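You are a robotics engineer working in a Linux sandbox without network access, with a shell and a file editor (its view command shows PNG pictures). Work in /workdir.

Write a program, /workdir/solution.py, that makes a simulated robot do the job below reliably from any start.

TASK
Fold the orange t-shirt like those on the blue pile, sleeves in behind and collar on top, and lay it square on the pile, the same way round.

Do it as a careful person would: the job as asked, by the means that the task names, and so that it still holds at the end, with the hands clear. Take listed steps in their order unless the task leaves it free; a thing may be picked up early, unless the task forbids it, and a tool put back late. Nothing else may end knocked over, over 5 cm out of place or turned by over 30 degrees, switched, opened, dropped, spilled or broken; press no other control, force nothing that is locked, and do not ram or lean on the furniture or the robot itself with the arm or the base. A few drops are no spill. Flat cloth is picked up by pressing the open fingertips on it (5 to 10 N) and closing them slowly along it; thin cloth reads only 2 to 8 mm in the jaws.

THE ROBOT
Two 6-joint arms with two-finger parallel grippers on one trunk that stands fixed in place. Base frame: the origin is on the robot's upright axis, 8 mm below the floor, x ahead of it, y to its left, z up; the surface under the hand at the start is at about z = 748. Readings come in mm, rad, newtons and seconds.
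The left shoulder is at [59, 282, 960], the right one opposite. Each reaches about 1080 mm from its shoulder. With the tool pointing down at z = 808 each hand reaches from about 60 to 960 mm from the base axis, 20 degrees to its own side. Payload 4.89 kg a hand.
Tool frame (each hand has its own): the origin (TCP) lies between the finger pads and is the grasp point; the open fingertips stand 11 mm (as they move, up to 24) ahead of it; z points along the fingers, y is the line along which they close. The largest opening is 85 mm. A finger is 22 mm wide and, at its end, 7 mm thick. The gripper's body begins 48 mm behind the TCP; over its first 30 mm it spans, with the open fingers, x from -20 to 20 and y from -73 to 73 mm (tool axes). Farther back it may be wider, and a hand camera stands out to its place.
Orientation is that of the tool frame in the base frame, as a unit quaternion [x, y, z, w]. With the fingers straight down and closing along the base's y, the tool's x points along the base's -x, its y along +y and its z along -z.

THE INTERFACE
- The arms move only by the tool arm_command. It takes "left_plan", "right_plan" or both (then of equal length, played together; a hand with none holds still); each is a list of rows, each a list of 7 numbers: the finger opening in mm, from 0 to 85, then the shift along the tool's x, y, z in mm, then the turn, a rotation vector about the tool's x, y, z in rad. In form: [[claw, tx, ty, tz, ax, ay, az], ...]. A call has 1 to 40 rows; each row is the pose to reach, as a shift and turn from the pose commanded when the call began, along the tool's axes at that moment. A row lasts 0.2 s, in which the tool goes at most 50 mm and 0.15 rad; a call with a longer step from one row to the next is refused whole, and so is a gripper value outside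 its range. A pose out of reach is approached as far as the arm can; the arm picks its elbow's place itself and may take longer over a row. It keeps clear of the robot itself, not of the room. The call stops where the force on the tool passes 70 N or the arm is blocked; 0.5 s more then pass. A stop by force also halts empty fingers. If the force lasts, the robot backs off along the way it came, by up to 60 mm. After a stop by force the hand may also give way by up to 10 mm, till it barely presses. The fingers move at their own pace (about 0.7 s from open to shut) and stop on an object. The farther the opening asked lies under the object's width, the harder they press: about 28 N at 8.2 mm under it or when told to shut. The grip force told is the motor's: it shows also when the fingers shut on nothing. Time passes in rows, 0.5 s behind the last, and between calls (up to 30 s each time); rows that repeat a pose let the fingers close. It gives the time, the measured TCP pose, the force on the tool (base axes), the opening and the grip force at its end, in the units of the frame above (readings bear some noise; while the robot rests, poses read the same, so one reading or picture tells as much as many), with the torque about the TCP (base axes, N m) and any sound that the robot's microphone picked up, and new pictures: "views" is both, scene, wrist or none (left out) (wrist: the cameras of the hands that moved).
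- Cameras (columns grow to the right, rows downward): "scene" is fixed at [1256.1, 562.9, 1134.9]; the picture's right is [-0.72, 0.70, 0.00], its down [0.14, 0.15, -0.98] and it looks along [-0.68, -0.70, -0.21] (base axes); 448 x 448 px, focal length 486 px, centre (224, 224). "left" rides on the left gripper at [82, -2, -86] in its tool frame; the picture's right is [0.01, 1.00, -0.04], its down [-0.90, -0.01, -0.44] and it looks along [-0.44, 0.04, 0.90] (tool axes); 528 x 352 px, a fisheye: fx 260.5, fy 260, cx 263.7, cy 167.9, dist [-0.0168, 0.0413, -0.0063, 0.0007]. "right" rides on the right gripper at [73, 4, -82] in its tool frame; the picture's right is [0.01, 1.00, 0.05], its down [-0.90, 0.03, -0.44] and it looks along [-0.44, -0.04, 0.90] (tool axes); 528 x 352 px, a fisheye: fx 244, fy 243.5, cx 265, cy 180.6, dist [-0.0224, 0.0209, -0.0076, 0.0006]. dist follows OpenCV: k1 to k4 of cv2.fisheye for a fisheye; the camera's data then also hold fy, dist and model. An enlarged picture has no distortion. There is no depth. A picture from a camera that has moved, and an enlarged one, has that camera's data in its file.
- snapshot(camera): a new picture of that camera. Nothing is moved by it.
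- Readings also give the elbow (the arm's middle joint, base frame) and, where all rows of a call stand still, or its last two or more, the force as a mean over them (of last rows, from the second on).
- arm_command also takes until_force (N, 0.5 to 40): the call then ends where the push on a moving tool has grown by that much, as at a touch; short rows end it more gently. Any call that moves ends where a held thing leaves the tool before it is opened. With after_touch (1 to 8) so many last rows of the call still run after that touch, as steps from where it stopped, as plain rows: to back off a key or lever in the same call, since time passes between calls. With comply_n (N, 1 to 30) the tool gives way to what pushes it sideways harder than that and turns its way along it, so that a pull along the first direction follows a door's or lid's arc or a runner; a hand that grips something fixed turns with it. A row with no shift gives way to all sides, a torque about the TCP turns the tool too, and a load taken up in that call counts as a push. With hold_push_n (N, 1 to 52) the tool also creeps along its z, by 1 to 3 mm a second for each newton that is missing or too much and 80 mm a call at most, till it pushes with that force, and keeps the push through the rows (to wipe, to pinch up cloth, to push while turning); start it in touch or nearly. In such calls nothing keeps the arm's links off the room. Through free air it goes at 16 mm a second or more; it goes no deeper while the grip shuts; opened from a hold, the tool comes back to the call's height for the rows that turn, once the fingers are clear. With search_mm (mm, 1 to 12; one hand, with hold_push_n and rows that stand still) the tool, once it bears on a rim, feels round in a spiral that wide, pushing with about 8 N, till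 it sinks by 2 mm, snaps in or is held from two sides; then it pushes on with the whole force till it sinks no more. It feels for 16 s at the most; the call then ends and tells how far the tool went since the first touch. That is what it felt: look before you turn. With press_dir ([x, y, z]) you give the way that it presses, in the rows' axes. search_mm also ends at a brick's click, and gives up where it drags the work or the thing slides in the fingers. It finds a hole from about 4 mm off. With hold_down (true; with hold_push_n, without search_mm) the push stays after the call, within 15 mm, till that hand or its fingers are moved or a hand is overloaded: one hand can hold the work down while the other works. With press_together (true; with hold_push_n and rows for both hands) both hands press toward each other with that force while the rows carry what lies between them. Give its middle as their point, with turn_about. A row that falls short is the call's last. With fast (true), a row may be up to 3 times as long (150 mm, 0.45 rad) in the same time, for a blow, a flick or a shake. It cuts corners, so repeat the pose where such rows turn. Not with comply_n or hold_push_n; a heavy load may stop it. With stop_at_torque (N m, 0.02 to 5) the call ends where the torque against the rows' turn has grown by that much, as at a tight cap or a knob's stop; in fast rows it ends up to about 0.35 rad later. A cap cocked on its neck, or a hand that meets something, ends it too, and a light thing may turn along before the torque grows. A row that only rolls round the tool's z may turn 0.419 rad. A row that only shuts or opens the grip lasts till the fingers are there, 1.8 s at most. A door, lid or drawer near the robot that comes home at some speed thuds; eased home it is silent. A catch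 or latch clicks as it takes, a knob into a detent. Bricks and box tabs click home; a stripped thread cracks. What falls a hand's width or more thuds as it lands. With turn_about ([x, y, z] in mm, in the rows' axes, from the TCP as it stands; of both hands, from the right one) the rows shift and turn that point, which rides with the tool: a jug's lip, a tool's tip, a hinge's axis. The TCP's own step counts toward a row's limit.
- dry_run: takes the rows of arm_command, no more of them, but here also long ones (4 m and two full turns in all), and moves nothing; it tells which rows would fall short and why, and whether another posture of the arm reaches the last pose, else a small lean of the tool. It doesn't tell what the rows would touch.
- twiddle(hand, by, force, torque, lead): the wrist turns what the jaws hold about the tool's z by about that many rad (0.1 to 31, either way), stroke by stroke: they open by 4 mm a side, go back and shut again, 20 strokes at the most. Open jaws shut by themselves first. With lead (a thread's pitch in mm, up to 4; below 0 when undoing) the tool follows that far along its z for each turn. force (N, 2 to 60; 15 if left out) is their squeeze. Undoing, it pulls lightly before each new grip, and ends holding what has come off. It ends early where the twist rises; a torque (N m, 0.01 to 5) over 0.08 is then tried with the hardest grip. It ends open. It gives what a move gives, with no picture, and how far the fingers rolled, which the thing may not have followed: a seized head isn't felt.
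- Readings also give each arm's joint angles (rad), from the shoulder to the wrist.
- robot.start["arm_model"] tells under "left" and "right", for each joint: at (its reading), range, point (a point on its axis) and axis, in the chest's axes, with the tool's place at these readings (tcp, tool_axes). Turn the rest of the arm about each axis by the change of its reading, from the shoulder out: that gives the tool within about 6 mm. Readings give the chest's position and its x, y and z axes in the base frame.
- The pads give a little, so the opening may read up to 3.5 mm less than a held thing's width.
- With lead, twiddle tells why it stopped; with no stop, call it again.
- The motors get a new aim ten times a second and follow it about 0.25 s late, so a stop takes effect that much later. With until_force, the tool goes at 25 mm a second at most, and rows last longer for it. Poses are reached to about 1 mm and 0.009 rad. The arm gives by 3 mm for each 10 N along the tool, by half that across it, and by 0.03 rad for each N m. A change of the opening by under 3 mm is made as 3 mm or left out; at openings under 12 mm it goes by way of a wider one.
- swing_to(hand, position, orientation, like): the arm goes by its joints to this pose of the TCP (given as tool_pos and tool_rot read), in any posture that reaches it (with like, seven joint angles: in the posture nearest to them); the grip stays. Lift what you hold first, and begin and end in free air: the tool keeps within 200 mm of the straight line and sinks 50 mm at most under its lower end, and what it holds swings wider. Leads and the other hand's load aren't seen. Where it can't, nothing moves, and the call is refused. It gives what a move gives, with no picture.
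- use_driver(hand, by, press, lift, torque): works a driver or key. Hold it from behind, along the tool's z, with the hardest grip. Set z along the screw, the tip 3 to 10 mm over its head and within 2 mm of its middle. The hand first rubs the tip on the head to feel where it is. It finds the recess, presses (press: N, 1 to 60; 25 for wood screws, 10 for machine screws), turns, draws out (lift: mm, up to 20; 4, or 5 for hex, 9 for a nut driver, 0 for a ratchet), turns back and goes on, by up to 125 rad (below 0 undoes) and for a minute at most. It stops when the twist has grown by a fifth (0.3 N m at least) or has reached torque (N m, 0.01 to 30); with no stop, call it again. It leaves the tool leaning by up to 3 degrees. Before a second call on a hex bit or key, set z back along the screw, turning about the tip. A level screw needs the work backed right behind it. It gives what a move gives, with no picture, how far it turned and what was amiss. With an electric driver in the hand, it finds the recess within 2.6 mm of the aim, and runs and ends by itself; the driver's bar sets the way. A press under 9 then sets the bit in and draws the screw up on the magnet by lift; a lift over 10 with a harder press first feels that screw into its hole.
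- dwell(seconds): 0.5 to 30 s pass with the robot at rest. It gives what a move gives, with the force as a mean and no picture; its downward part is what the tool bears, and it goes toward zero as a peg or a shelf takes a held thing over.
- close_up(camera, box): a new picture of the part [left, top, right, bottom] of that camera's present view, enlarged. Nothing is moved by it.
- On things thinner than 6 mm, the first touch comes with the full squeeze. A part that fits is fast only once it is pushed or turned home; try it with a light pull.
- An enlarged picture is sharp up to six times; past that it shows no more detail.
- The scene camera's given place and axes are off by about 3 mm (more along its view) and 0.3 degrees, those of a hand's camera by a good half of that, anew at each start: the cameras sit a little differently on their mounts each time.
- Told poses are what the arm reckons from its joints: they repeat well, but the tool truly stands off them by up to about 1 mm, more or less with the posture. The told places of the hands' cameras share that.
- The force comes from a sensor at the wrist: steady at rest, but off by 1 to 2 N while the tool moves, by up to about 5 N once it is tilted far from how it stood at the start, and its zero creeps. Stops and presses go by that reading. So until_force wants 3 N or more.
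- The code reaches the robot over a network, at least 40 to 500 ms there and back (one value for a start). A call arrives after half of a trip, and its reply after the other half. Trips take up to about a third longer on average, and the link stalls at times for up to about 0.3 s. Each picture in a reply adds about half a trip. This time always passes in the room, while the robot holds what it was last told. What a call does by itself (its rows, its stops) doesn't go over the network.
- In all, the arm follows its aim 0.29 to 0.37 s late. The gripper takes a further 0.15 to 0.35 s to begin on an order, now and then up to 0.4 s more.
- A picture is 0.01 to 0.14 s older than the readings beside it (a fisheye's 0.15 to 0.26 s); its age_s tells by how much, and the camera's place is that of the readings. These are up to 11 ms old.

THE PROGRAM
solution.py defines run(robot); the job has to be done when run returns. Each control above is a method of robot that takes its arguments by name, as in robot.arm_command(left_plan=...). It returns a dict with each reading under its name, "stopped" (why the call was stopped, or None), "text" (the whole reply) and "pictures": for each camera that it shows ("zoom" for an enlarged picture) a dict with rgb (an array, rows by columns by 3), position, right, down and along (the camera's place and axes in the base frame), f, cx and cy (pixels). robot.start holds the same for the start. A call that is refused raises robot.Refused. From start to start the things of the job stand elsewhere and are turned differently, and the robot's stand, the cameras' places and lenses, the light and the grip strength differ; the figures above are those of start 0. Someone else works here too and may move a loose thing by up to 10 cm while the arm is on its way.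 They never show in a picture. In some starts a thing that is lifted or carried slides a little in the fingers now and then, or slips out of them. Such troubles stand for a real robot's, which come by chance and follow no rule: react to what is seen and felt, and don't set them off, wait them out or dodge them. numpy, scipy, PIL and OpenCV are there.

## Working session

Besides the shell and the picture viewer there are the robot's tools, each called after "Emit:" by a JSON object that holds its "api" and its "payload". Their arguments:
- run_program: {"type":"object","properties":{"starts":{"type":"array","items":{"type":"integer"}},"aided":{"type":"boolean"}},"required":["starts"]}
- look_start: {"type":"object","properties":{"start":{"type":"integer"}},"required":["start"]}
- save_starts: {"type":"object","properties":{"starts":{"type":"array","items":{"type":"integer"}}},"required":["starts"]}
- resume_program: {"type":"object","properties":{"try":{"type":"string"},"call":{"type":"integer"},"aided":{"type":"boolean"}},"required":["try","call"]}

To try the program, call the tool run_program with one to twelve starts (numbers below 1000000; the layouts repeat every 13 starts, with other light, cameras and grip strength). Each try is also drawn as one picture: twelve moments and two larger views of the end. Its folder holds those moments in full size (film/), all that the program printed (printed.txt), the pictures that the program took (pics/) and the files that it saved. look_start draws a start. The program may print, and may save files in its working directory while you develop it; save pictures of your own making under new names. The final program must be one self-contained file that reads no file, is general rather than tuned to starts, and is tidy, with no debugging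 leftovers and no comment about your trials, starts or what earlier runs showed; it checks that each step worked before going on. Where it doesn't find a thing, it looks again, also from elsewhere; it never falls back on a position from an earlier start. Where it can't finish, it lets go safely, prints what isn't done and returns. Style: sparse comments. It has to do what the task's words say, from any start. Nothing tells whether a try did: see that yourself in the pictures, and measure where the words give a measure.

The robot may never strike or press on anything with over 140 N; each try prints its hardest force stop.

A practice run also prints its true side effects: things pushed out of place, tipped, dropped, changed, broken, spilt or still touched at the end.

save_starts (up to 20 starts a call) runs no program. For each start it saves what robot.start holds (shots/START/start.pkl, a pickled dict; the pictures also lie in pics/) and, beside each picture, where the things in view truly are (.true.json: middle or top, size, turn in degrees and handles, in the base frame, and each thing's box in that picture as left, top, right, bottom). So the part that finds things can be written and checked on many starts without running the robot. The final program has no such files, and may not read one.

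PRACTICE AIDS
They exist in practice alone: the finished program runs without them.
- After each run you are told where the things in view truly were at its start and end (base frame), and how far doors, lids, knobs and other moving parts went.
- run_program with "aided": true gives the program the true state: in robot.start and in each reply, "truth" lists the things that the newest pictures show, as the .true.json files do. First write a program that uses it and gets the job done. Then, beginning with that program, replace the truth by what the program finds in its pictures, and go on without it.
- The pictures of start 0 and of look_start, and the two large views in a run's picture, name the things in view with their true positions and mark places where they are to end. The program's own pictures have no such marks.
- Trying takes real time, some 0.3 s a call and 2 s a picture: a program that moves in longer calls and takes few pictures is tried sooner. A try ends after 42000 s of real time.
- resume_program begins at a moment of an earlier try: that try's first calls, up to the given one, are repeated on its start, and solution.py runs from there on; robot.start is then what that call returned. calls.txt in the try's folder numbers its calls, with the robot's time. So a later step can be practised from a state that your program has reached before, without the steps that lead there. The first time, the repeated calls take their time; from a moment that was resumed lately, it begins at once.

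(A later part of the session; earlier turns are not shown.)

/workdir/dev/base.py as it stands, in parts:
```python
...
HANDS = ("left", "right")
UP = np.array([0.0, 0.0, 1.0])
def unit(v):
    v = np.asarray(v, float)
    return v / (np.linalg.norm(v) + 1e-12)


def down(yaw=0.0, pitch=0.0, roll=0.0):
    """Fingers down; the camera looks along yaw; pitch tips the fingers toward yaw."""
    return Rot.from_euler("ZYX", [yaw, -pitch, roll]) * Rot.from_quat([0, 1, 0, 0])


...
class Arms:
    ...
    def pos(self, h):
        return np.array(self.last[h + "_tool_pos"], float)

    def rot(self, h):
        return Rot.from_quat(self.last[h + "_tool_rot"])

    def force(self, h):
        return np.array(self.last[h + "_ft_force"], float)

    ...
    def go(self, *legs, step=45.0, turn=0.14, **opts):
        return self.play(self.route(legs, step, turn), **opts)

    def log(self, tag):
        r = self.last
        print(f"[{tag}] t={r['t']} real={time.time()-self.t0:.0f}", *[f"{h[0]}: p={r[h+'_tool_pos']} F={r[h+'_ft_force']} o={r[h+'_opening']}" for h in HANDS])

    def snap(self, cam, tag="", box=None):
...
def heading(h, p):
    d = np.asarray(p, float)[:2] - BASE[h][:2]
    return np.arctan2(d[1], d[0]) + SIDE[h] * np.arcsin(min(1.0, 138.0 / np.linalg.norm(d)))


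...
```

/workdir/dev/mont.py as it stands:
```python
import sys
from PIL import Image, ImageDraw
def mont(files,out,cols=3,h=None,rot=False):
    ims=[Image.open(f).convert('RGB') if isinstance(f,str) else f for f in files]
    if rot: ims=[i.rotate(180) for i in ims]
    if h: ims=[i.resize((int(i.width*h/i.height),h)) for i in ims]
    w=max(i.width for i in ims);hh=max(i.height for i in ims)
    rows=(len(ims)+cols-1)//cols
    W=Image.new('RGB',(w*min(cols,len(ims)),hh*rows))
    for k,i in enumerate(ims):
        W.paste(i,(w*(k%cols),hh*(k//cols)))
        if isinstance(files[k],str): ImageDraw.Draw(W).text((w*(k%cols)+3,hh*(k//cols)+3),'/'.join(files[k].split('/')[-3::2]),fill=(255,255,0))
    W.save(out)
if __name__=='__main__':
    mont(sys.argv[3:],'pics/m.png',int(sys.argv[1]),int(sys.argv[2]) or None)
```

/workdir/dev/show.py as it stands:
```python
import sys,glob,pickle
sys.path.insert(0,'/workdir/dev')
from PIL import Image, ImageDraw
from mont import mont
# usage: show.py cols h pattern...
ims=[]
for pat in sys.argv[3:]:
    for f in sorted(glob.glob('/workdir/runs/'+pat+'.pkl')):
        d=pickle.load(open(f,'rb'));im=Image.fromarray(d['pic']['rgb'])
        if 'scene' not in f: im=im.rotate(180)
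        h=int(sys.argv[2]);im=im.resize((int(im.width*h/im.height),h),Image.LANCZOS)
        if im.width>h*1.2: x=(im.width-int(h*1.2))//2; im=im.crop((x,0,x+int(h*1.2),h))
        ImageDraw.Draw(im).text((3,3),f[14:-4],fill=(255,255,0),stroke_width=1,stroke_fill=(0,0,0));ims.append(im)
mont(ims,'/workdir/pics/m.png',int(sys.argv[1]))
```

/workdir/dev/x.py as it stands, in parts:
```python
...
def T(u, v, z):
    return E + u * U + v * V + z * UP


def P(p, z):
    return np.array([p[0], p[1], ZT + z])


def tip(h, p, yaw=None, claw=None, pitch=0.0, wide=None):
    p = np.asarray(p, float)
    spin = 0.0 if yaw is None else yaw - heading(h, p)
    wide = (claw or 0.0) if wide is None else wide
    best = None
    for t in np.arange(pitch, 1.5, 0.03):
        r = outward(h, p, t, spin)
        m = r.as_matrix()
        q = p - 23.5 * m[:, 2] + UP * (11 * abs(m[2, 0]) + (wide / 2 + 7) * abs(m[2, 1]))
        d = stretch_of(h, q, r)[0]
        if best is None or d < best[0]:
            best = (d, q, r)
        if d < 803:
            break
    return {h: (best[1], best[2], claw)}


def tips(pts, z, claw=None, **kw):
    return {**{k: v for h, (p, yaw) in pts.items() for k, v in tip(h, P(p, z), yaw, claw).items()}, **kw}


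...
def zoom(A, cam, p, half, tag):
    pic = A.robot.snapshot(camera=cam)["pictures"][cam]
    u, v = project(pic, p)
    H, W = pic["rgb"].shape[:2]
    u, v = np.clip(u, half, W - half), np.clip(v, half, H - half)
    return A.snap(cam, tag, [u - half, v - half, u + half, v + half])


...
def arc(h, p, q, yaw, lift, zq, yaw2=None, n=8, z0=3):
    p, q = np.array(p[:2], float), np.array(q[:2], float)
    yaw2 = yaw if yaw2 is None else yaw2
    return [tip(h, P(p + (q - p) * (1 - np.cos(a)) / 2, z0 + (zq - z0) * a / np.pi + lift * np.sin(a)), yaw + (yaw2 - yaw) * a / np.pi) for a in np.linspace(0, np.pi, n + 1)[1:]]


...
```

View /workdir/pics/m.png

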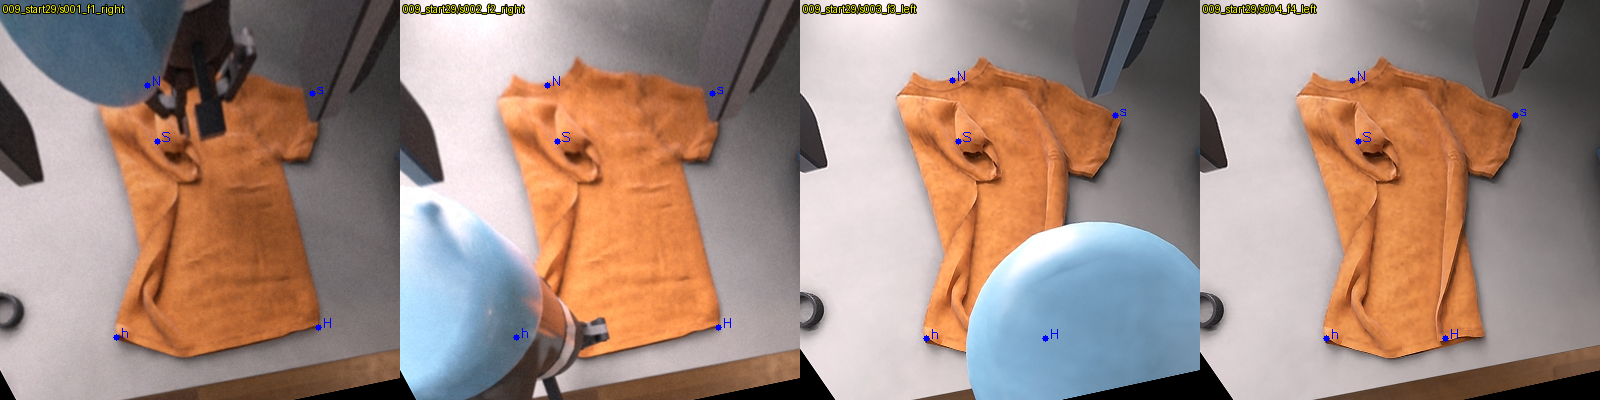

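```bash
cd /workdir
cat >> dev/x.py <<'EOF'


def fold2(A, moves, lift=0.8, zq=14, z=3.0, wipe=25, opening=28, top=1000):
    pts = {h: (m[0], m[2]) for h, m in moves.items()}
    A.go(tips(pts, 120, opening), tips(pts, z + 12, opening), tips(pts, z, opening, rows=2), {h: () for h in pts}, {h: (None, None, 0) for h in pts})
    A.log("pinched")
    arcs = [arc(h, p, q, yaw, min(top, lift * np.linalg.norm(q - p) / 2), zq, n=12) for h, (p, q, yaw) in moves.items()]
    ends = {h: (q + wipe * unit(q - p), yaw) for h, (p, q, yaw) in moves.items()}
    A.go(*[{k: v for leg in legs for k, v in leg.items()} for legs in zip(*arcs)], {h: (None, None, 24) for h in pts},
         tips(ends, zq, 24, rows=2), tips(ends, 80, 24), step=30)
    A.log("folded")


AX = np.array([np.cos(0.25), np.sin(0.25)])
LA = np.array([-AX[1], AX[0]])
def S(l, d):
    return np.array([629, 63.5]) + (438 - d) * AX + l * LA


def look(A, tag):
    A.go({"left": (T(40, 230, 330), down(-0.3, 0.1), 85), "right": (T(40, -190, 330), down(0.8, 0.1), 85)})
    zoom(A, "right", T(270, 0, 0), 130, tag)
EOF
cat > dev/e7.py <<'EOF'

def run(robot):
    A = Arms(robot)
    fold2(A, {"left": (S(210, 132), S(-14, 132), 0.25), "right": (S(148, 418), S(46, 418), 0.25)})
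    look(A, "f1")
    fold2(A, {"right": (S(-214, 132), S(18, 132), 0.25), "left": (S(-148, 418), S(-46, 418), 0.25)}, zq=18)
    look(A, "f2")
    A.go({"right": (T(-50, -350, 330),)})
    fold2(A, {"left": (S(0, 428), S(0, 20), 0.25 - 1.57)}, zq=26, top=90)
    look(A, "f3")
    A.snap("scene", "f3")
EOF
cat dev/base.py dev/x.py dev/e7.py > solution.py
```

```text
(no output)
```

Emit:
{"api": "resume_program", "payload": {"try": "008_start29", "call": 58, "aided": true}}

```text
start 29: the program ran to its end; ended at 198 s after 17 calls; force stops 0; side effects: none; picture: runs/010_start29/film.png
truly, at the start (base frame, mm): orange t-shirt middle [759.0, 43.0, 773.0], its own corners (two of the hem, then the upper outer ends) [[778.0, 43.0, 748.0], [728.0, 87.0, 748.0], [695.0, 114.0, 752.0], [845.0, -5.0, 748.0]], the middle of its top edge [722.0, 152.0, 748.0], 24% lying open; folded blue t-shirt middle [845.0, -293.0, 778.0], turned -78.0 degrees; folded blue t-shirt middle [857.0, -299.0, 757.0], turned -81.0 degrees; shade ring middle [565.0, 413.0, 756.0], turned 20.0 degrees; shade ring middle [687.0, 388.0, 756.0], turned -22.0 degrees
truly, at the end (base frame, mm): orange t-shirt middle [943.0, 118.0, 758.0], its own corners (two of the hem, then the upper outer ends) [[932.0, 88.0, 763.0], [1057.0, 192.0, 759.0], [952.0, 137.0, 766.0], [993.0, -81.0, 755.0]], the middle of its top edge [1024.0, 171.0, 749.0], 36% lying open; shade ring middle [565.0, 413.0, 756.0], turned 20.0 degrees; shade ring middle [687.0, 388.0, 756.0], turned -22.0 degrees; folded blue t-shirt middle [846.0, -297.0, 778.0], turned -77.0 degrees; folded blue t-shirt middle [857.0, -300.0, 757.0], turned -81.0 degrees; enamel shade middle [648.0, 552.0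, 760.0], turned 16.0 degrees
[pinched] t=155.6 real=67 l: p=[873.1, 341.7, 774.4] F=[0.3, 0.5, 6.8] o=3.1 r: p=[610.8, 212.6, 773.5] F=[0.8, 0.1, 3.1] o=3.5
[folded] t=161.3 real=113 l: p=[931.8, 101.9, 847.6] F=[0.1, 0.1, -0.2] o=24.6 r: p=[641.9, 88.8, 846.9] F=[0.0, 0.2, -0.1] o=23.8
   truth f1 [[656, -77, 749], [630, 88, 765], [936, 139, 777], [1000, -71, 758]] [1026.0, 176.0, 749.0] 0.72 780.0
[pinched] t=169.8 real=138 l: p=[686.2, -73.6, 774.1] F=[-1.6, 0.3, 8.0] o=1.2 r: p=[972.0, -69.1, 775.2] F=[-0.7, 0.5, 0.9] o=1.6
  ! right hand out of reach, approached as far as the arm can: row 5 (row 5: the arm would meet the other arm; short by 16.0 mm and 0.017 rad)
[folded] t=172.5 real=167 l: p=[674.1, -39.0, 813.0] F=[0.0, -0.5, -0.3] o=0.8 r: p=[953.3, -2.8, 863.5] F=[-0.7, 0.2, -1.5] o=1.6
   truth f2 [[658, -86, 752], [627, 81, 765], [934, 136, 777], [999, -82, 755]] [1024.0, 172.0, 749.0] 0.73 780.0
[pinched] t=186.2 real=254 l: p=[639.8, 66.8, 774.5] F=[0.3, 1.2, 8.4] o=3.9 r: p=[597.0, -292.0, 1075.2] F=[-0.1, 0.2, -0.5] o=85.0
[folded] t=192.6 real=353 l: p=[1045.6, 174.4, 851.2] F=[-1.7, 0.0, 0.5] o=23.8 r: p=[597.2, -291.8, 1074.9] F=[0.2, 0.2, 0.1] o=85.0
   truth f3 [[932, 88, 763], [1057, 192, 759], [952, 137, 766], [993, -81, 755]] [1024.0, 171.0, 749.0] 0.36 789.0
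   truth f3 [[932, 88, 763], [1057, 192, 759], [952, 137, 766], [993, -81, 755]] [1024.0, 171.0, 749.0] 0.36 789.0
```

```bash
cd /workdir; python3 dev/top.py 3 500 755 '010_start29/*right'
```

```text
(no output)
```

View /workdir/pics/m.png

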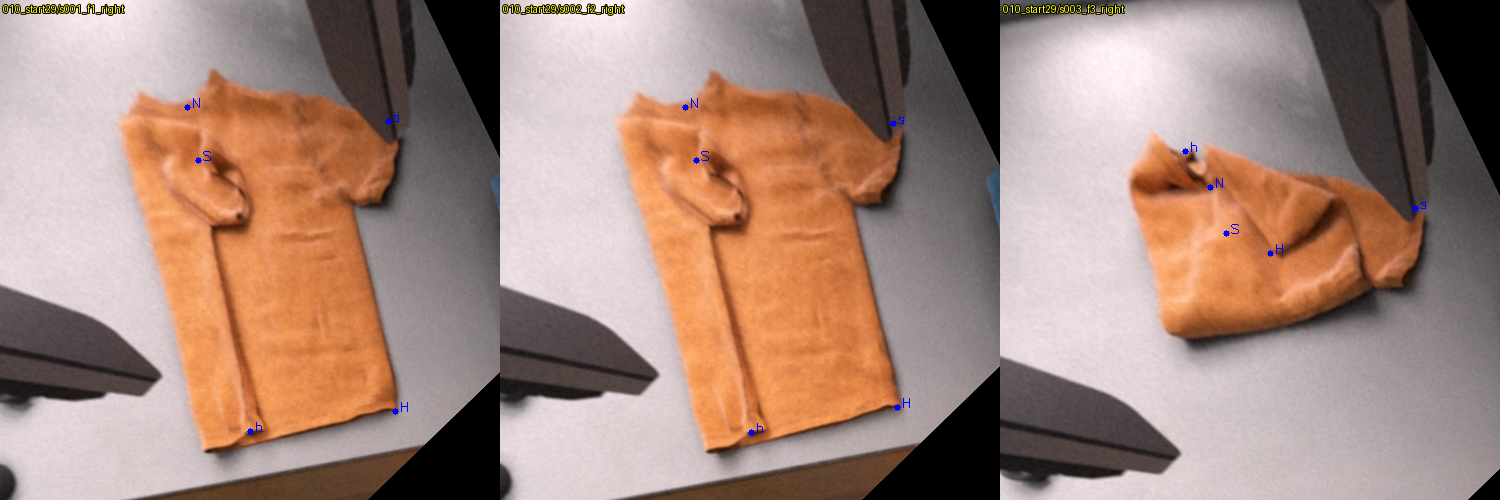

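```bash
cd /workdir && tail -18 runs/010_start29/calls.txt | tr '\n' ';'; python3 - <<'EOF'
s=open('/workdir/dev/x.py').read()
s=s.replace('''    p = np.asarray(p, float)
    spin = 0.0 if yaw is None else yaw - heading(h, p)
    wide = (claw or 0.0) if wide is None else wide
''','''    p = np.asarray(p, float)
    wide = (claw or 0.0) if wide is None else wide
    if isinstance(yaw, Rot):
        m = yaw.as_matrix()
        return {h: (p - 23.5 * m[:, 2] + UP * (11 * abs(m[2, 0]) + (wide / 2 + 7) * abs(m[2, 1])), yaw, claw)}
    spin = 0.0 if yaw is None else yaw - heading(h, p)
''')
s=s.replace("yaw + (yaw2 - yaw) * a / np.pi) for a in np.linspace(0, np.pi, n + 1)[1:]]","yaw) for a in np.linspace(0, np.pi, n + 1)[1:]]")
s+='''

def transport(A, g, z=6, opening=36, back=40):
    pc, pa = np.array([846.0, -297.0]), np.array([np.cos(0.227), np.sin(0.227)])
    h = "right"
    y0 = 0.25 + 1.57
    A.go({"left": (T(-50, 380, 330),)}, tip(h, P(g, 90), y0, opening), tip(h, P(g, z + 12), y0, opening), {**tip(h, P(g, z), y0, opening), "rows": 3})
    A.log("pressed")
    A.go({h: (None, None, 0)})
    A.log("pinched")
    A.go(*[tip(h, P(g - 170 * (1 - np.cos(a)) * AX, 10 + 190 * np.sin(a)), y0) for a in (0.4, 0.8, 1.2, 1.57)], tip(h, P(g - 170 * AX, 300), y0),
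         {"left": (T(-20, 330, 200), down(-0.8, 0.8))}, step=35)
    zoom(A, "left", A.pos(h) - 100 * UP, 80, "hang")
    A.snap("scene", "hang")
    y1 = 0.227 - 1.57
    A.go(tip(h, P(g - 170 * AX - 150 * LA, 300), 0.25), tip(h, P(pc - 115 * pa, 300), y1), {"left": (T(150, 100, 200), down(-1.2, 0.8))}, step=30)
    zoom(A, "left", A.pos(h) - 100 * UP, 80, "hang")
    A.snap("scene", "hang")
    L = 229 - back
    A.go(tip(h, P(pc - 115 * pa, 44 + L + 5), y1), *[tip(h, P(pc + (-115 + L * np.sin(a)) * pa, 44 + 10 + (L - 15) * np.cos(a)), y1) for a in np.linspace(0.2, 1.57, 8)], step=25)
    zoom(A, "left", P(pc, 44), 80, "laid")
    A.go({h: (None, None, opening)}, {h: (A.pos(h) + 100 * UP,)}, {h: (P(pc - 110 * pa, 330), down(0.227), 85)})
    zoom(A, "left", P(pc, 44), 80, "end")
    zoom(A, "right", P(pc, 44), 100, "end")
'''
open('/workdir/dev/x.py','w').write(s)
EOF
cat > dev/e8.py <<'EOF'

def run(robot):
    A = Arms(robot)
    fold2(A, {"right": (S(-214, 132), S(14, 132), down(0.45, 0.55)), "left": (S(-148, 418), S(-50, 418), down(-0.4, 0.45))}, zq=20, wipe=10)
    look(A, "f2")
    A.go({"right": (T(-50, -350, 330),)})
    fold2(A, {"left": (S(0, 428), S(0, 28), 0.25 - 1.57)}, zq=26, top=90, wipe=15)
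    look(A, "f3")
    transport(A, S(0, 48))
EOF
cat dev/base.py dev/x.py dev/e8.py > solution.py
```

```text
58 146.7 s arm_command;59 155.6 s arm_command;60 161.3 s arm_command;61 164.3 s arm_command;62 164.5 s snapshot;63 164.7 s close_up;64 169.8 s arm_command;65 172.5 s arm_command;66 175.3 s arm_command;67 175.5 s snapshot;68 175.7 s close_up;69 177.6 s arm_command;70 186.2 s arm_command;71 192.6 s arm_command;72 196.9 s arm_command;73 197.0 s snapshot;74 197.3 s close_up;75 197.5 s snapshot;
```

Emit:
{"api": "resume_program", "payload": {"try": "010_start29", "call": 61, "aided": true}}

```text
start 29: the program ran to its end; ended at 228 s after 29 calls; force stops 0; side effects: none; picture: runs/011_start29/film.png
truly, at the start (base frame, mm): orange t-shirt middle [759.0, 43.0, 773.0], its own corners (two of the hem, then the upper outer ends) [[778.0, 43.0, 748.0], [728.0, 87.0, 748.0], [695.0, 114.0, 752.0], [845.0, -5.0, 748.0]], the middle of its top edge [722.0, 152.0, 748.0], 24% lying open; folded blue t-shirt middle [845.0, -293.0, 778.0], turned -78.0 degrees; folded blue t-shirt middle [857.0, -299.0, 757.0], turned -81.0 degrees; shade ring middle [565.0, 413.0, 756.0], turned 20.0 degrees; shade ring middle [687.0, 388.0, 756.0], turned -22.0 degrees
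truly, at the end (base frame, mm): orange t-shirt middle [928.0, 111.0, 759.0], its own corners (two of the hem, then the upper outer ends) [[912.0, 96.0, 773.0], [1030.0, 173.0, 768.0], [950.0, 136.0, 766.0], [996.0, -82.0, 757.0]], the middle of its top edge [1024.0, 170.0, 749.0], 36% lying open; shade ring middle [687.0, 388.0, 756.0], turned -22.0 degrees; folded blue t-shirt middle [846.0, -297.0, 778.0], turned -77.0 degrees; shade ring middle [565.0, 413.0, 756.0], turned 20.0 degrees; folded blue t-shirt middle [857.0, -300.0, 757.0], turned -81.0 degrees; shade ring middle [801.0, 478.0, 756.0], turned -45.0 degrees; enamel shade middle [648.0, 552.0, 760.0], turned 16.0 degrees
[pinched] t=169.4 real=24 l: p=[676.0, -69.5, 776.1] F=[-1.8, 0.6, 7.7] o=0.0 r: p=[968.2, -73.0, 775.3] F=[-1.8, 1.5, -0.9] o=1.6
stopped: stopped in row 4 (left hand): the held thing left the tool; the commanded pose is now the measured one
[folded] t=170.7 real=39 l: p=[671.2, -54.5, 804.1] F=[-1.2, 0.0, 1.1] o=0.0 r: p=[957.8, -35.4, 845.9] F=[-1.4, 0.6, -1.3] o=1.6
   truth f2 [[659, -87, 749], [624, 78, 765], [930, 132, 778], [1001, -83, 757]] [1021.0, 169.0, 749.0] 0.73 780.0
[pinched] t=184.9 real=114 l: p=[639.1, 65.3, 774.6] F=[1.6, 0.8, 6.0] o=3.1 r: p=[597.9, -292.2, 1074.8] F=[-0.2, 0.3, -0.5] o=85.0
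[folded] t=192.2 real=173 l: p=[1029.0, 170.1, 848.2] F=[-1.6, -0.6, 0.6] o=24.2 r: p=[598.0, -292.2, 1074.7] F=[0.0, 0.4, -0.6] o=85.0
   truth f3 [[912, 96, 773], [1030, 173, 768], [950, 136, 766], [996, -82, 757]] [1024.0, 170.0, 749.0] 0.36 796.0
  ! right hand out of reach, approached as far as the arm can: row 15 (row 15: joint 3 at its end (1 is at the shoulder); short by 7.0 mm and 0.017 rad)
[pressed] t=200.6 real=180 l: p=[438.6, 419.7, 1075.3] F=[-0.1, -0.1, 0.0] o=85.0 r: p=[982.9, 146.5, 870.5] F=[-3.2, 2.8, -1.9] o=35.5
[pinched] t=203.0 real=182 l: p=[438.6, 419.6, 1075.4] F=[-0.2, 0.0, -0.2] o=85.0 r: p=[982.5, 147.2, 870.7] F=[-3.4, 3.2, -1.6] o=0.0
   truth hang [[912, 96, 773], [1030, 173, 768], [950, 136, 766], [996, -82, 757]] [1024.0, 170.0, 749.0] 0.36 796.0
   truth hang [[912, 96, 773], [1030, 173, 768], [950, 136, 766], [996, -82, 757]] [1024.0, 170.0, 749.0] 0.36 796.0
   truth hang [[912, 96, 773], [1030, 173, 768], [950, 136, 766], [996, -82, 757]] [1024.0, 170.0, 749.0] 0.36 796.0
   truth hang [[912, 96, 773], [1030, 173, 768], [950, 136, 766], [996, -82, 757]] [1024.0, 170.0, 749.0] 0.36 796.0
   truth laid [[912, 96, 773], [1030, 173, 768], [950, 136, 766], [996, -82, 757]] [1024.0, 170.0, 749.0] 0.36 796.0
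   truth end [[912, 96, 773], [1030, 173, 768], [950, 136, 766], [996, -82, 757]] [1024.0, 170.0, 749.0] 0.36 796.0
   truth end [[912, 96, 773], [1030, 173, 768], [950, 136, 766], [996, -82, 757]] [1024.0, 170.0, 749.0] 0.36 796.0
```

```bash
cd /workdir; python3 dev/show.py 5 320 '011_start29/*'
```

```text
(no output)
```

View /workdir/pics/m.png

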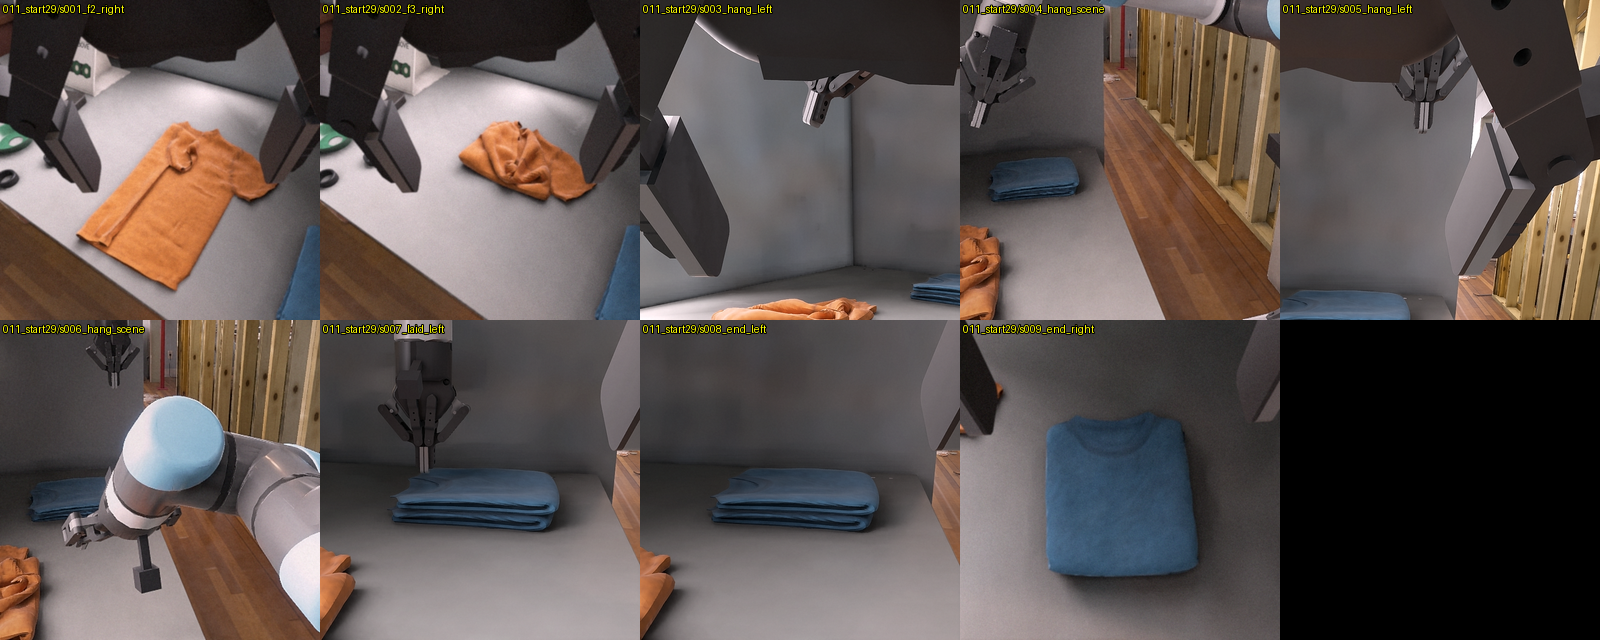

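```bash
cd /workdir && cat > dev/e9.py <<'EOF'

def run(robot):
    A = Arms(robot)
    A.go({"right": (T(200, -150, 200),)})
    def R(yaw, pitch=0, roll=0):
        return down(0.25 + yaw, pitch, roll)
    tests = [
        (("in0 across", S(160, 220), R(0), 28, 3), ("in20 across", S(-140, 220), R(0), 28, 3)),
        (("in10 o44", S(150, 340), R(0), 44, 3), ("in10 z6", S(-150, 340), R(0), 28, 6)),
        (("in15 pitch", S(145, 280), R(0, 0.6), 28, 3), ("in15 roll", S(-145, 280), R(0, 0, 0.45), 28, 3)),
        (("in15 z0", S(145, 400), R(0), 28, 0), ("in15 -roll", S(-145, 400), R(0, 0, -0.3), 28, 3)),
        (("in5 along", S(110, 433), R(0), 28, 3), ("in15 along pitch", S(-110, 423), R(0, 0.5), 28, 3)),
        (("mid o16", S(105, 100), R(0, 0.25), 16, 3), ("mid pitch", S(-105, 110), R(0.3, 0.6), 28, 3)),
        (("mid z6", S(105, 180), R(0), 28, 6), ("mid roll", S(-105, 190), R(0.9, 0.35, -0.35), 28, 3)),
        (("mid z8", S(100, 370), R(0), 28, 8), ("mid o50", S(-100, 370), R(0), 50, 3)),
    ]
    for pair in tests:
        t = dict(zip(HANDS, pair))
        def leg(dz, wide=None, **kw):
            return {**{k: v for h in HANDS for k, v in tip(h, P(t[h][1], t[h][4] + dz), t[h][2], t[h][3] if wide is None else wide).items()}, **kw}
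        A.go(leg(30), leg(10), leg(0, rows=2))
        f0 = [A.force(h)[2] for h in HANDS]
        A.go({h: (None, None, 0) for h in HANDS})
        o0 = [(A.force(h)[2], A.last[h + "_opening"], A.last[h + "_finger_force"]) for h in HANDS]
        A.go({**{h: (A.pos(h) + 25 * UP,) for h in HANDS}, "rows": 2})
        for k, h in enumerate(HANDS):
            print(t[h][0], "F", f0[k], "shut", *o0[k], "lifted", A.last[h + "_opening"], A.last["t"])
            zoom(A, h, A.pos(h) + A.rot(h).apply([0, 0, 30]), 70, "p")
        A.go({h: (A.pos(h) - 22 * UP,) for h in HANDS}, {h: (None, None, t[h][3]) for h in HANDS}, {h: (A.pos(h) + 10 * UP,) for h in HANDS})
EOF
cat dev/base.py dev/x.py dev/e9.py > solution.py
```

```text
(no output)
```

Emit:
{"api": "resume_program", "payload": {"try": "008_start29", "call": 58}}

```text
start 29: the program ran to its end; ended at 237 s after 65 calls; force stops 0; side effects: none; picture: runs/012_start29/film.png
truly, at the start (base frame, mm): orange t-shirt middle [759.0, 43.0, 773.0], its own corners (two of the hem, then the upper outer ends) [[778.0, 43.0, 748.0], [728.0, 87.0, 748.0], [695.0, 114.0, 752.0], [845.0, -5.0, 748.0]], the middle of its top edge [722.0, 152.0, 748.0], 24% lying open; folded blue t-shirt middle [845.0, -293.0, 778.0], turned -78.0 degrees; folded blue t-shirt middle [857.0, -299.0, 757.0], turned -81.0 degrees; shade ring middle [565.0, 413.0, 756.0], turned 20.0 degrees; shade ring middle [687.0, 388.0, 756.0], turned -22.0 degrees
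truly, at the end (base frame, mm): orange t-shirt middle [844.0, 121.0, 751.0], its own corners (two of the hem, then the upper outer ends) [[659.0, -65.0, 749.0], [594.0, 215.0, 758.0], [892.0, 374.0, 750.0], [996.0, -76.0, 758.0]], the middle of its top edge [1032.0, 170.0, 749.0], 93% lying open; shade ring middle [687.0, 388.0, 756.0], turned -22.0 degrees; shade ring middle [565.0, 413.0, 756.0], turned 20.0 degrees; folded blue t-shirt middle [846.0, -297.0, 778.0], turned -77.0 degrees; folded blue t-shirt middle [857.0, -300.0, 757.0], turned -81.0 degrees; shade ring middle [801.0, 478.0, 756.0], turned -45.0 degrees; enamel shade middle [648.0, 552.0, 760.0], turned 16.0 degrees
in0 across F 6.4 shut 6.7 0.0 26.7 lifted 0.0 159.8
in20 across F 2.6 shut 3.6 2.7 11.1 lifted 2.7 159.8
in10 o44 F 1.2 shut 4.2 2.3 33.1 lifted 2.3 168.5
in10 z6 F -0.1 shut 0.4 2.0 32.8 lifted 2.0 168.5
in15 pitch F 5.4 shut 6.7 3.1 13.6 lifted 3.1 180.9
in15 roll F 2.0 shut 2.6 2.0 32.7 lifted 2.0 180.9
in15 z0 F 10.7 shut 11.3 3.1 13.0 lifted 2.7 193.4
in15 -roll F 0.3 shut -0.8 0.0 27.2 lifted 0.0 193.4
in5 along F 5.0 shut 4.6 2.7 32.7 lifted 2.7 202.5
in15 along pitch F 1.2 shut 1.2 2.7 33.0 lifted 2.7 202.5
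mid o16 F 7.3 shut 5.4 2.3 32.0 lifted 2.3 212.3
mid pitch F -0.4 shut 0.7 2.3 31.6 lifted 2.3 212.3
mid z6 F 0.9 shut 2.6 3.5 32.2 lifted 3.5 221.1
mid roll F -1.0 shut -1.1 0.0 26.3 lifted 0.0 221.1
mid z8 F 0.1 shut 0.2 0.0 27.1 lifted 0.0 233.6
mid o50 F 0.6 shut 2.4 4.3 8.4 lifted 3.9 233.6
```

```bash
cd /workdir; python3 dev/show.py 6 230 '012_start29/*'
```

```text
(no output)
```

View /workdir/pics/m.png

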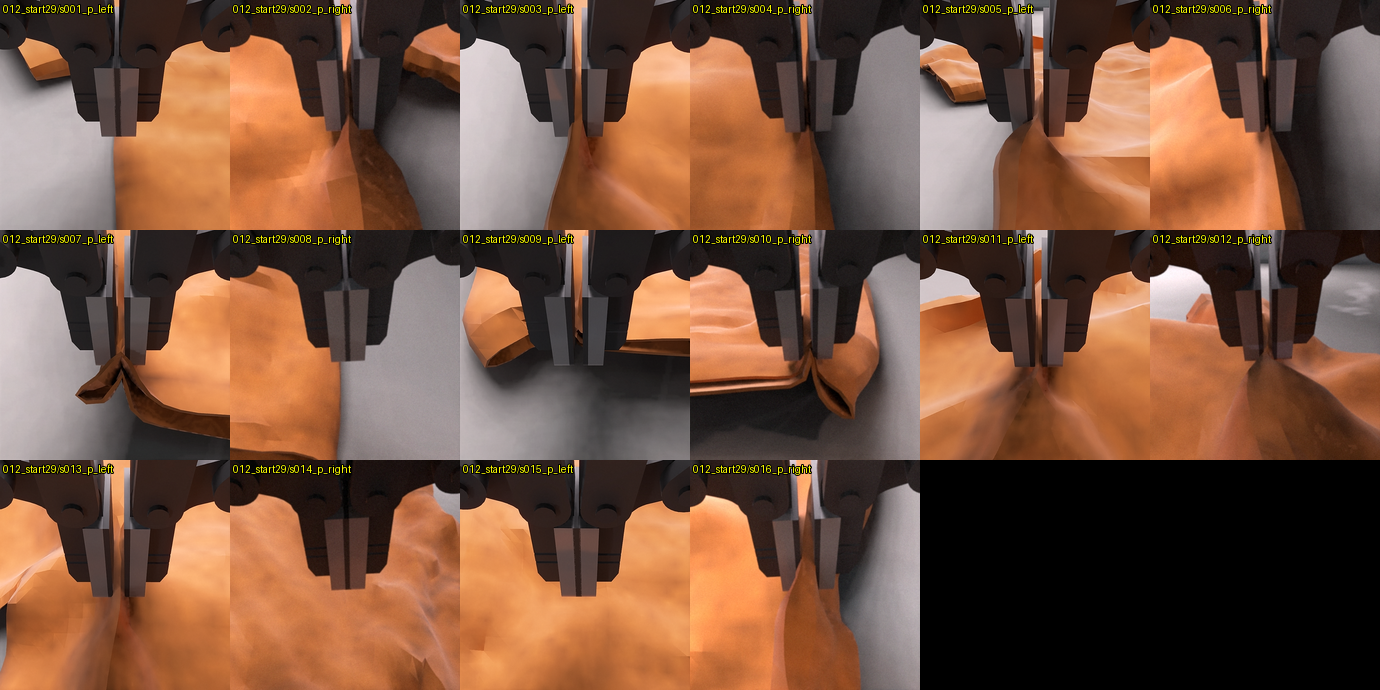

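```bash
cd /workdir
mkdir -p src && cat > src/a_geo.py <<'EOF'
"""Spreads the crumpled orange t-shirt face down, folds it and lays it on the blue pile."""
import itertools
from collections import namedtuple

import cv2
import numpy as np
from scipy import ndimage
from scipy.spatial import cKDTree
from scipy.spatial.transform import Rotation as Rot

HANDS = ("left", "right")
OTHER = {"left": "right", "right": "left"}
SIDE = {"left": 1.0, "right": -1.0}
UP = np.array([0.0, 0.0, 1.0])


class Setback(Exception):
    """A step did not work; the job goes on from a fresh look."""


def norm(v):
    return np.linalg.norm(v, axis=-1)


def unit(v):
    v = np.asarray(v, float)
    return v / (norm(v)[..., None] + 1e-9)


def towards(angle):
    return np.stack([np.cos(angle), np.sin(angle)], -1)


def bearing(v):
    return np.arctan2(v[..., 1], v[..., 0])


def left_of(v):
    return np.stack([-v[..., 1], v[..., 0]], -1)


def wrap(angle, period=2 * np.pi):
    return (angle + period / 2) % period - period / 2


def turned(v, angle):
    return v * np.cos(angle) + left_of(v) * np.sin(angle)


def xyz(p, z):
    p = np.asarray(p, float)
    return np.concatenate([p[..., :2], np.broadcast_to(z, p.shape[:-1])[..., None]], -1)


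def project(pic, points):
    d = np.asarray(points, float) - pic["position"]
    x, y, z = d @ pic["right"], d @ pic["down"], d @ pic["along"]
    if pic.get("model") == "fisheye":
        r = np.hypot(x, y) + 1e-9
        t = np.arctan2(r, z)
        scale = t * np.polyval([*pic["dist"][::-1], 1.0], t * t) / r
    else:
        scale = 1 / np.maximum(z, 1e-3)
    return np.stack([pic["cx"] + pic["f"] * x * scale,
                     pic["cy"] + pic.get("fy", pic["f"]) * y * scale], -1)
EOF
cat > dev/e10.py <<'EOF'

def run(robot):
    A = Arms(robot)
    rng = np.random.default_rng(int(A.pos("left")[0]))
    out = []
    A.go({"left": ([560, 330, 1050], down(0), 20), "right": ([560, -330, 1050], down(0), 20)})
    for k in range(70):
        c = np.array([rng.uniform(550, 800), rng.uniform(-250, 250), rng.choice([780, 780, 1100])])
        d = np.array([rng.normal() * 0.9, 1.0, rng.normal() * 0.25]); d /= np.linalg.norm(d)
        plans, poses = {}, {}
        for h in HANDS:
            r = down(heading(h, c), rng.uniform(0, 0.7), rng.uniform(-0.3, 0.3)) * Rot.from_rotvec([0, 0, rng.uniform(-2, 2)])
            ps = [c + SIDE[h] * d * s for s in np.linspace(190, 10, 37)]
            p0, inv = A.pos(h), A.rot(h).inv()
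            plans[h + "_plan"] = [[20.0, *map(float, inv.apply(p - p0)), *map(float, (inv * r).as_rotvec())] for p in ps]
            poses[h] = (np.array(ps), r.as_matrix())
        try:
            r = robot.dry_run(**plans)
            out.append((poses, r["text"]))
            if k < 2:
                print(list(r), r["text"][:700])
        except robot.Refused as e:
            print("refused", e)
    pickle.dump(out, open("dry.pkl", "wb"))
    A.log("end")
EOF
cat dev/base.py dev/e10.py > solution.py
```

```text
(no output)
```

Emit:
{"api": "run_program", "payload": {"starts": [3,16,42], "aided": true}}

```text
start 3: the program ran to its end; ended at 6 s after 71 calls; force stops 0; side effects: none; picture: runs/013_start3/film.png
truly, at the start (base frame, mm): orange t-shirt middle [759.0, 43.0, 773.0], its own corners (two of the hem, then the upper outer ends) [[778.0, 43.0, 748.0], [728.0, 87.0, 748.0], [695.0, 114.0, 752.0], [845.0, -5.0, 748.0]], the middle of its top edge [722.0, 152.0, 748.0], 24% lying open; shade ring middle [687.0, 388.0, 756.0], turned -22.0 degrees; shade ring middle [565.0, 413.0, 756.0], turned 20.0 degrees; folded blue t-shirt middle [845.0, -293.0, 778.0], turned -78.0 degrees; folded blue t-shirt middle [857.0, -299.0, 757.0], turned -81.0 degrees
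truly, at the end (base frame, mm): orange t-shirt middle [759.0, 43.0, 773.0], its own corners (two of the hem, then the upper outer ends) [[778.0, 43.0, 748.0], [728.0, 87.0, 748.0], [695.0, 114.0, 752.0], [845.0, -5.0, 748.0]], the middle of its top edge [722.0, 152.0, 748.0], 24% lying open; shade ring middle [565.0, 413.0, 756.0], turned 20.0 degrees; shade ring middle [687.0, 388.0, 756.0], turned -22.0 degrees; enamel shade middle [648.0, 552.0, 760.0], turned 16.0 degrees; folded blue t-shirt middle [845.0, -293.0, 778.0], turned -78.0 degrees; shade ring middle [801.0, 478.0, 756.0], turned -45.0 degrees; folded blue t-shirt middle [857.0, -299.0, 757.0], turned -81.0 degrees
['stopped', 'text', 'every row is in reach', 'truth', 'pictures'] every row is in reach
['stopped', 'text', 'every row is in reach', 'truth', 'pictures'] every row is in reach
[end] t=1.5 real=14 l: p=[559.9, 330.2, 1050.4] F=[-0.2, -0.4, 0.0] o=20.0 r: p=[559.9, -330.7, 1050.1] F=[0.3, 0.1, 0.3] o=20.0

start 16: the program ran to its end; ended at 22 s after 71 calls; force stops 0; side effects: none; picture: runs/013_start16/film.png
truly, at the start (base frame, mm): orange t-shirt middle [759.0, 43.0, 773.0], its own corners (two of the hem, then the upper outer ends) [[778.0, 43.0, 748.0], [728.0, 87.0, 748.0], [695.0, 114.0, 752.0], [845.0, -5.0, 748.0]], the middle of its top edge [722.0, 152.0, 748.0], 24% lying open; shade ring middle [687.0, 388.0, 756.0], turned -22.0 degrees; shade ring middle [565.0, 413.0, 756.0], turned 20.0 degrees; enamel shade middle [648.0, 552.0, 760.0], turned 16.0 degrees; shade ring middle [801.0, 478.0, 756.0], turned -45.0 degrees
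truly, at the end (base frame, mm): orange t-shirt middle [759.0, 43.0, 773.0], its own corners (two of the hem, then the upper outer ends) [[778.0, 43.0, 748.0], [728.0, 87.0, 748.0], [695.0, 114.0, 752.0], [845.0, -5.0, 748.0]], the middle of its top edge [722.0, 152.0, 748.0], 24% lying open; shade ring middle [565.0, 413.0, 756.0], turned 20.0 degrees; shade ring middle [687.0, 388.0, 756.0], turned -22.0 degrees; enamel shade middle [648.0, 552.0, 760.0], turned 16.0 degrees; folded blue t-shirt middle [845.0, -293.0, 778.0], turned -78.0 degrees; shade ring middle [801.0, 478.0, 756.0], turned -45.0 degrees; folded blue t-shirt middle [857.0, -299.0, 757.0], turned -81.0 degrees
['stopped', 'text', 'every row is in reach', 'truth', 'pictures'] every row is in reach
['stopped', 'text', 'every row is in reach', 'truth', 'pictures'] every row is in reach
[end] t=1.9 real=24 l: p=[559.7, 329.9, 1050.1] F=[0.7, -0.5, -0.5] o=20.4 r: p=[559.7, -330.0, 1049.9] F=[0.0, 0.4, 0.0] o=19.9

start 42: the program ran to its end; ended at 12 s after 71 calls; force stops 0; side effects: none; picture: runs/013_start42/film.png
truly, at the start (base frame, mm): orange t-shirt middle [759.0, 43.0, 773.0], its own corners (two of the hem, then the upper outer ends) [[778.0, 43.0, 748.0], [728.0, 87.0, 748.0], [695.0, 114.0, 752.0], [845.0, -5.0, 748.0]], the middle of its top edge [722.0, 152.0, 748.0], 24% lying open; shade ring middle [565.0, 413.0, 756.0], turned 20.0 degrees; folded blue t-shirt middle [845.0, -293.0, 778.0], turned -78.0 degrees; shade ring middle [687.0, 388.0, 756.0], turned -22.0 degrees; folded blue t-shirt middle [857.0, -299.0, 757.0], turned -81.0 degrees; enamel shade middle [648.0, 552.0, 760.0], turned 16.0 degrees
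truly, at the end (base frame, mm): orange t-shirt middle [759.0, 43.0, 773.0], its own corners (two of the hem, then the upper outer ends) [[778.0, 43.0, 748.0], [728.0, 87.0, 748.0], [695.0, 114.0, 752.0], [845.0, -5.0, 748.0]], the middle of its top edge [722.0, 152.0, 748.0], 24% lying open; shade ring middle [565.0, 413.0, 756.0], turned 20.0 degrees; shade ring middle [687.0, 388.0, 756.0], turned -22.0 degrees; enamel shade middle [648.0, 552.0, 760.0], turned 16.0 degrees; folded blue t-shirt middle [845.0, -293.0, 778.0], turned -78.0 degrees; shade ring middle [801.0, 478.0, 756.0], turned -45.0 degrees; folded blue t-shirt middle [857.0, -299.0, 757.0], turned -81.0 degrees
['stopped', 'text', 'every row is in reach', 'truth', 'pictures'] every row is in reach
['stopped', 'text', 'left hand would fall short', 'truth', 'pictures'] left hand would fall short: row 34 (row 34: the arm would meet the other arm; short by 3.0 mm and 0.0 rad; another posture of the arm reaches the last pose)
[end] t=2.2 real=18 l: p=[559.9, 330.1, 1049.7] F=[-0.2, -0.4, 0.1] o=19.7 r: p=[560.0, -329.8, 1049.8] F=[-0.5, 0.2, -0.4] o=20.4
```

```bash
cd /workdir && cat > dev/e10.py <<'EOF'

def run(robot):
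    A = Arms(robot)
    rng = np.random.default_rng(int(A.pos("left")[0]))
    out = []
    A.go({"left": ([560, 330, 1050], down(0), 20), "right": ([520, -380, 1050], down(0), 20)})
    def rr(h, c):
        return down(heading(h, c), rng.uniform(0, 0.7), rng.uniform(-0.3, 0.3)) * Rot.from_rotvec([0, 0, rng.uniform(-1.5, 1.5)])
    for j in range(10):
        c = np.array([rng.uniform(580, 760), rng.uniform(0, 200), 920])
        A.go({"left": (c, rr("left", c))})
        for k in range(10):
            d = np.array([rng.normal() * 0.9, -1.0, rng.normal() * 0.3]); d /= np.linalg.norm(d)
            h = "right"
            r = rr(h, c)
            ps = [c + d * s for s in np.linspace(260, 10, 40)]
            p0, inv = A.pos(h), A.rot(h).inv()
            try:
                t = robot.dry_run(right_plan=[[20.0, *map(float, inv.apply(p - p0)), *map(float, (inv * r).as_rotvec())] for p in ps])["text"]
                out.append((A.pos("left"), A.rot("left").as_matrix(), np.array(ps), r.as_matrix(), t, A.last["left_elbow"]))
            except robot.Refused as e:
                print("refused", e)
    pickle.dump(out, open("dry.pkl", "wb"))
EOF
cat dev/base.py dev/e10.py > solution.py
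```

```text
(no output)
```

Emit:
{"api": "run_program", "payload": {"starts": [3,16], "aided": true}}

```text
start 3: the program ran to its end; ended at 34 s after 111 calls; force stops 0; side effects: none; picture: runs/014_start3/film.png
truly, at the start (base frame, mm): orange t-shirt middle [759.0, 43.0, 773.0], its own corners (two of the hem, then the upper outer ends) [[778.0, 43.0, 748.0], [728.0, 87.0, 748.0], [695.0, 114.0, 752.0], [845.0, -5.0, 748.0]], the middle of its top edge [722.0, 152.0, 748.0], 24% lying open; shade ring middle [687.0, 388.0, 756.0], turned -22.0 degrees; shade ring middle [565.0, 413.0, 756.0], turned 20.0 degrees; folded blue t-shirt middle [845.0, -293.0, 778.0], turned -78.0 degrees; folded blue t-shirt middle [857.0, -299.0, 757.0], turned -81.0 degrees
truly, at the end (base frame, mm): orange t-shirt middle [759.0, 43.0, 773.0], its own corners (two of the hem, then the upper outer ends) [[778.0, 43.0, 748.0], [728.0, 87.0, 748.0], [695.0, 114.0, 752.0], [845.0, -5.0, 748.0]], the middle of its top edge [722.0, 152.0, 748.0], 24% lying open; folded blue t-shirt middle [845.0, -293.0, 778.0], turned -78.0 degrees; folded blue t-shirt middle [857.0, -299.0, 757.0], turned -81.0 degrees; shade ring middle [687.0, 388.0, 756.0], turned -22.0 degrees

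start 16: the program ran to its end; ended at 62 s after 111 calls; force stops 0; side effects: none; picture: runs/014_start16/film.png
truly, at the start (base frame, mm): orange t-shirt middle [759.0, 43.0, 773.0], its own corners (two of the hem, then the upper outer ends) [[778.0, 43.0, 748.0], [728.0, 87.0, 748.0], [695.0, 114.0, 752.0], [845.0, -5.0, 748.0]], the middle of its top edge [722.0, 152.0, 748.0], 24% lying open; shade ring middle [687.0, 388.0, 756.0], turned -22.0 degrees; shade ring middle [565.0, 413.0, 756.0], turned 20.0 degrees; enamel shade middle [648.0, 552.0, 760.0], turned 16.0 degrees; shade ring middle [801.0, 478.0, 756.0], turned -45.0 degrees
truly, at the end (base frame, mm): orange t-shirt middle [759.0, 43.0, 773.0], its own corners (two of the hem, then the upper outer ends) [[778.0, 43.0, 748.0], [728.0, 87.0, 748.0], [695.0, 114.0, 752.0], [845.0, -5.0, 748.0]], the middle of its top edge [722.0, 152.0, 748.0], 24% lying open; shade ring middle [687.0, 388.0, 756.0], turned -22.0 degrees; shade ring middle [565.0, 413.0, 756.0], turned 20.0 degrees; folded blue t-shirt middle [845.0, -293.0, 778.0], turned -78.0 degrees
```

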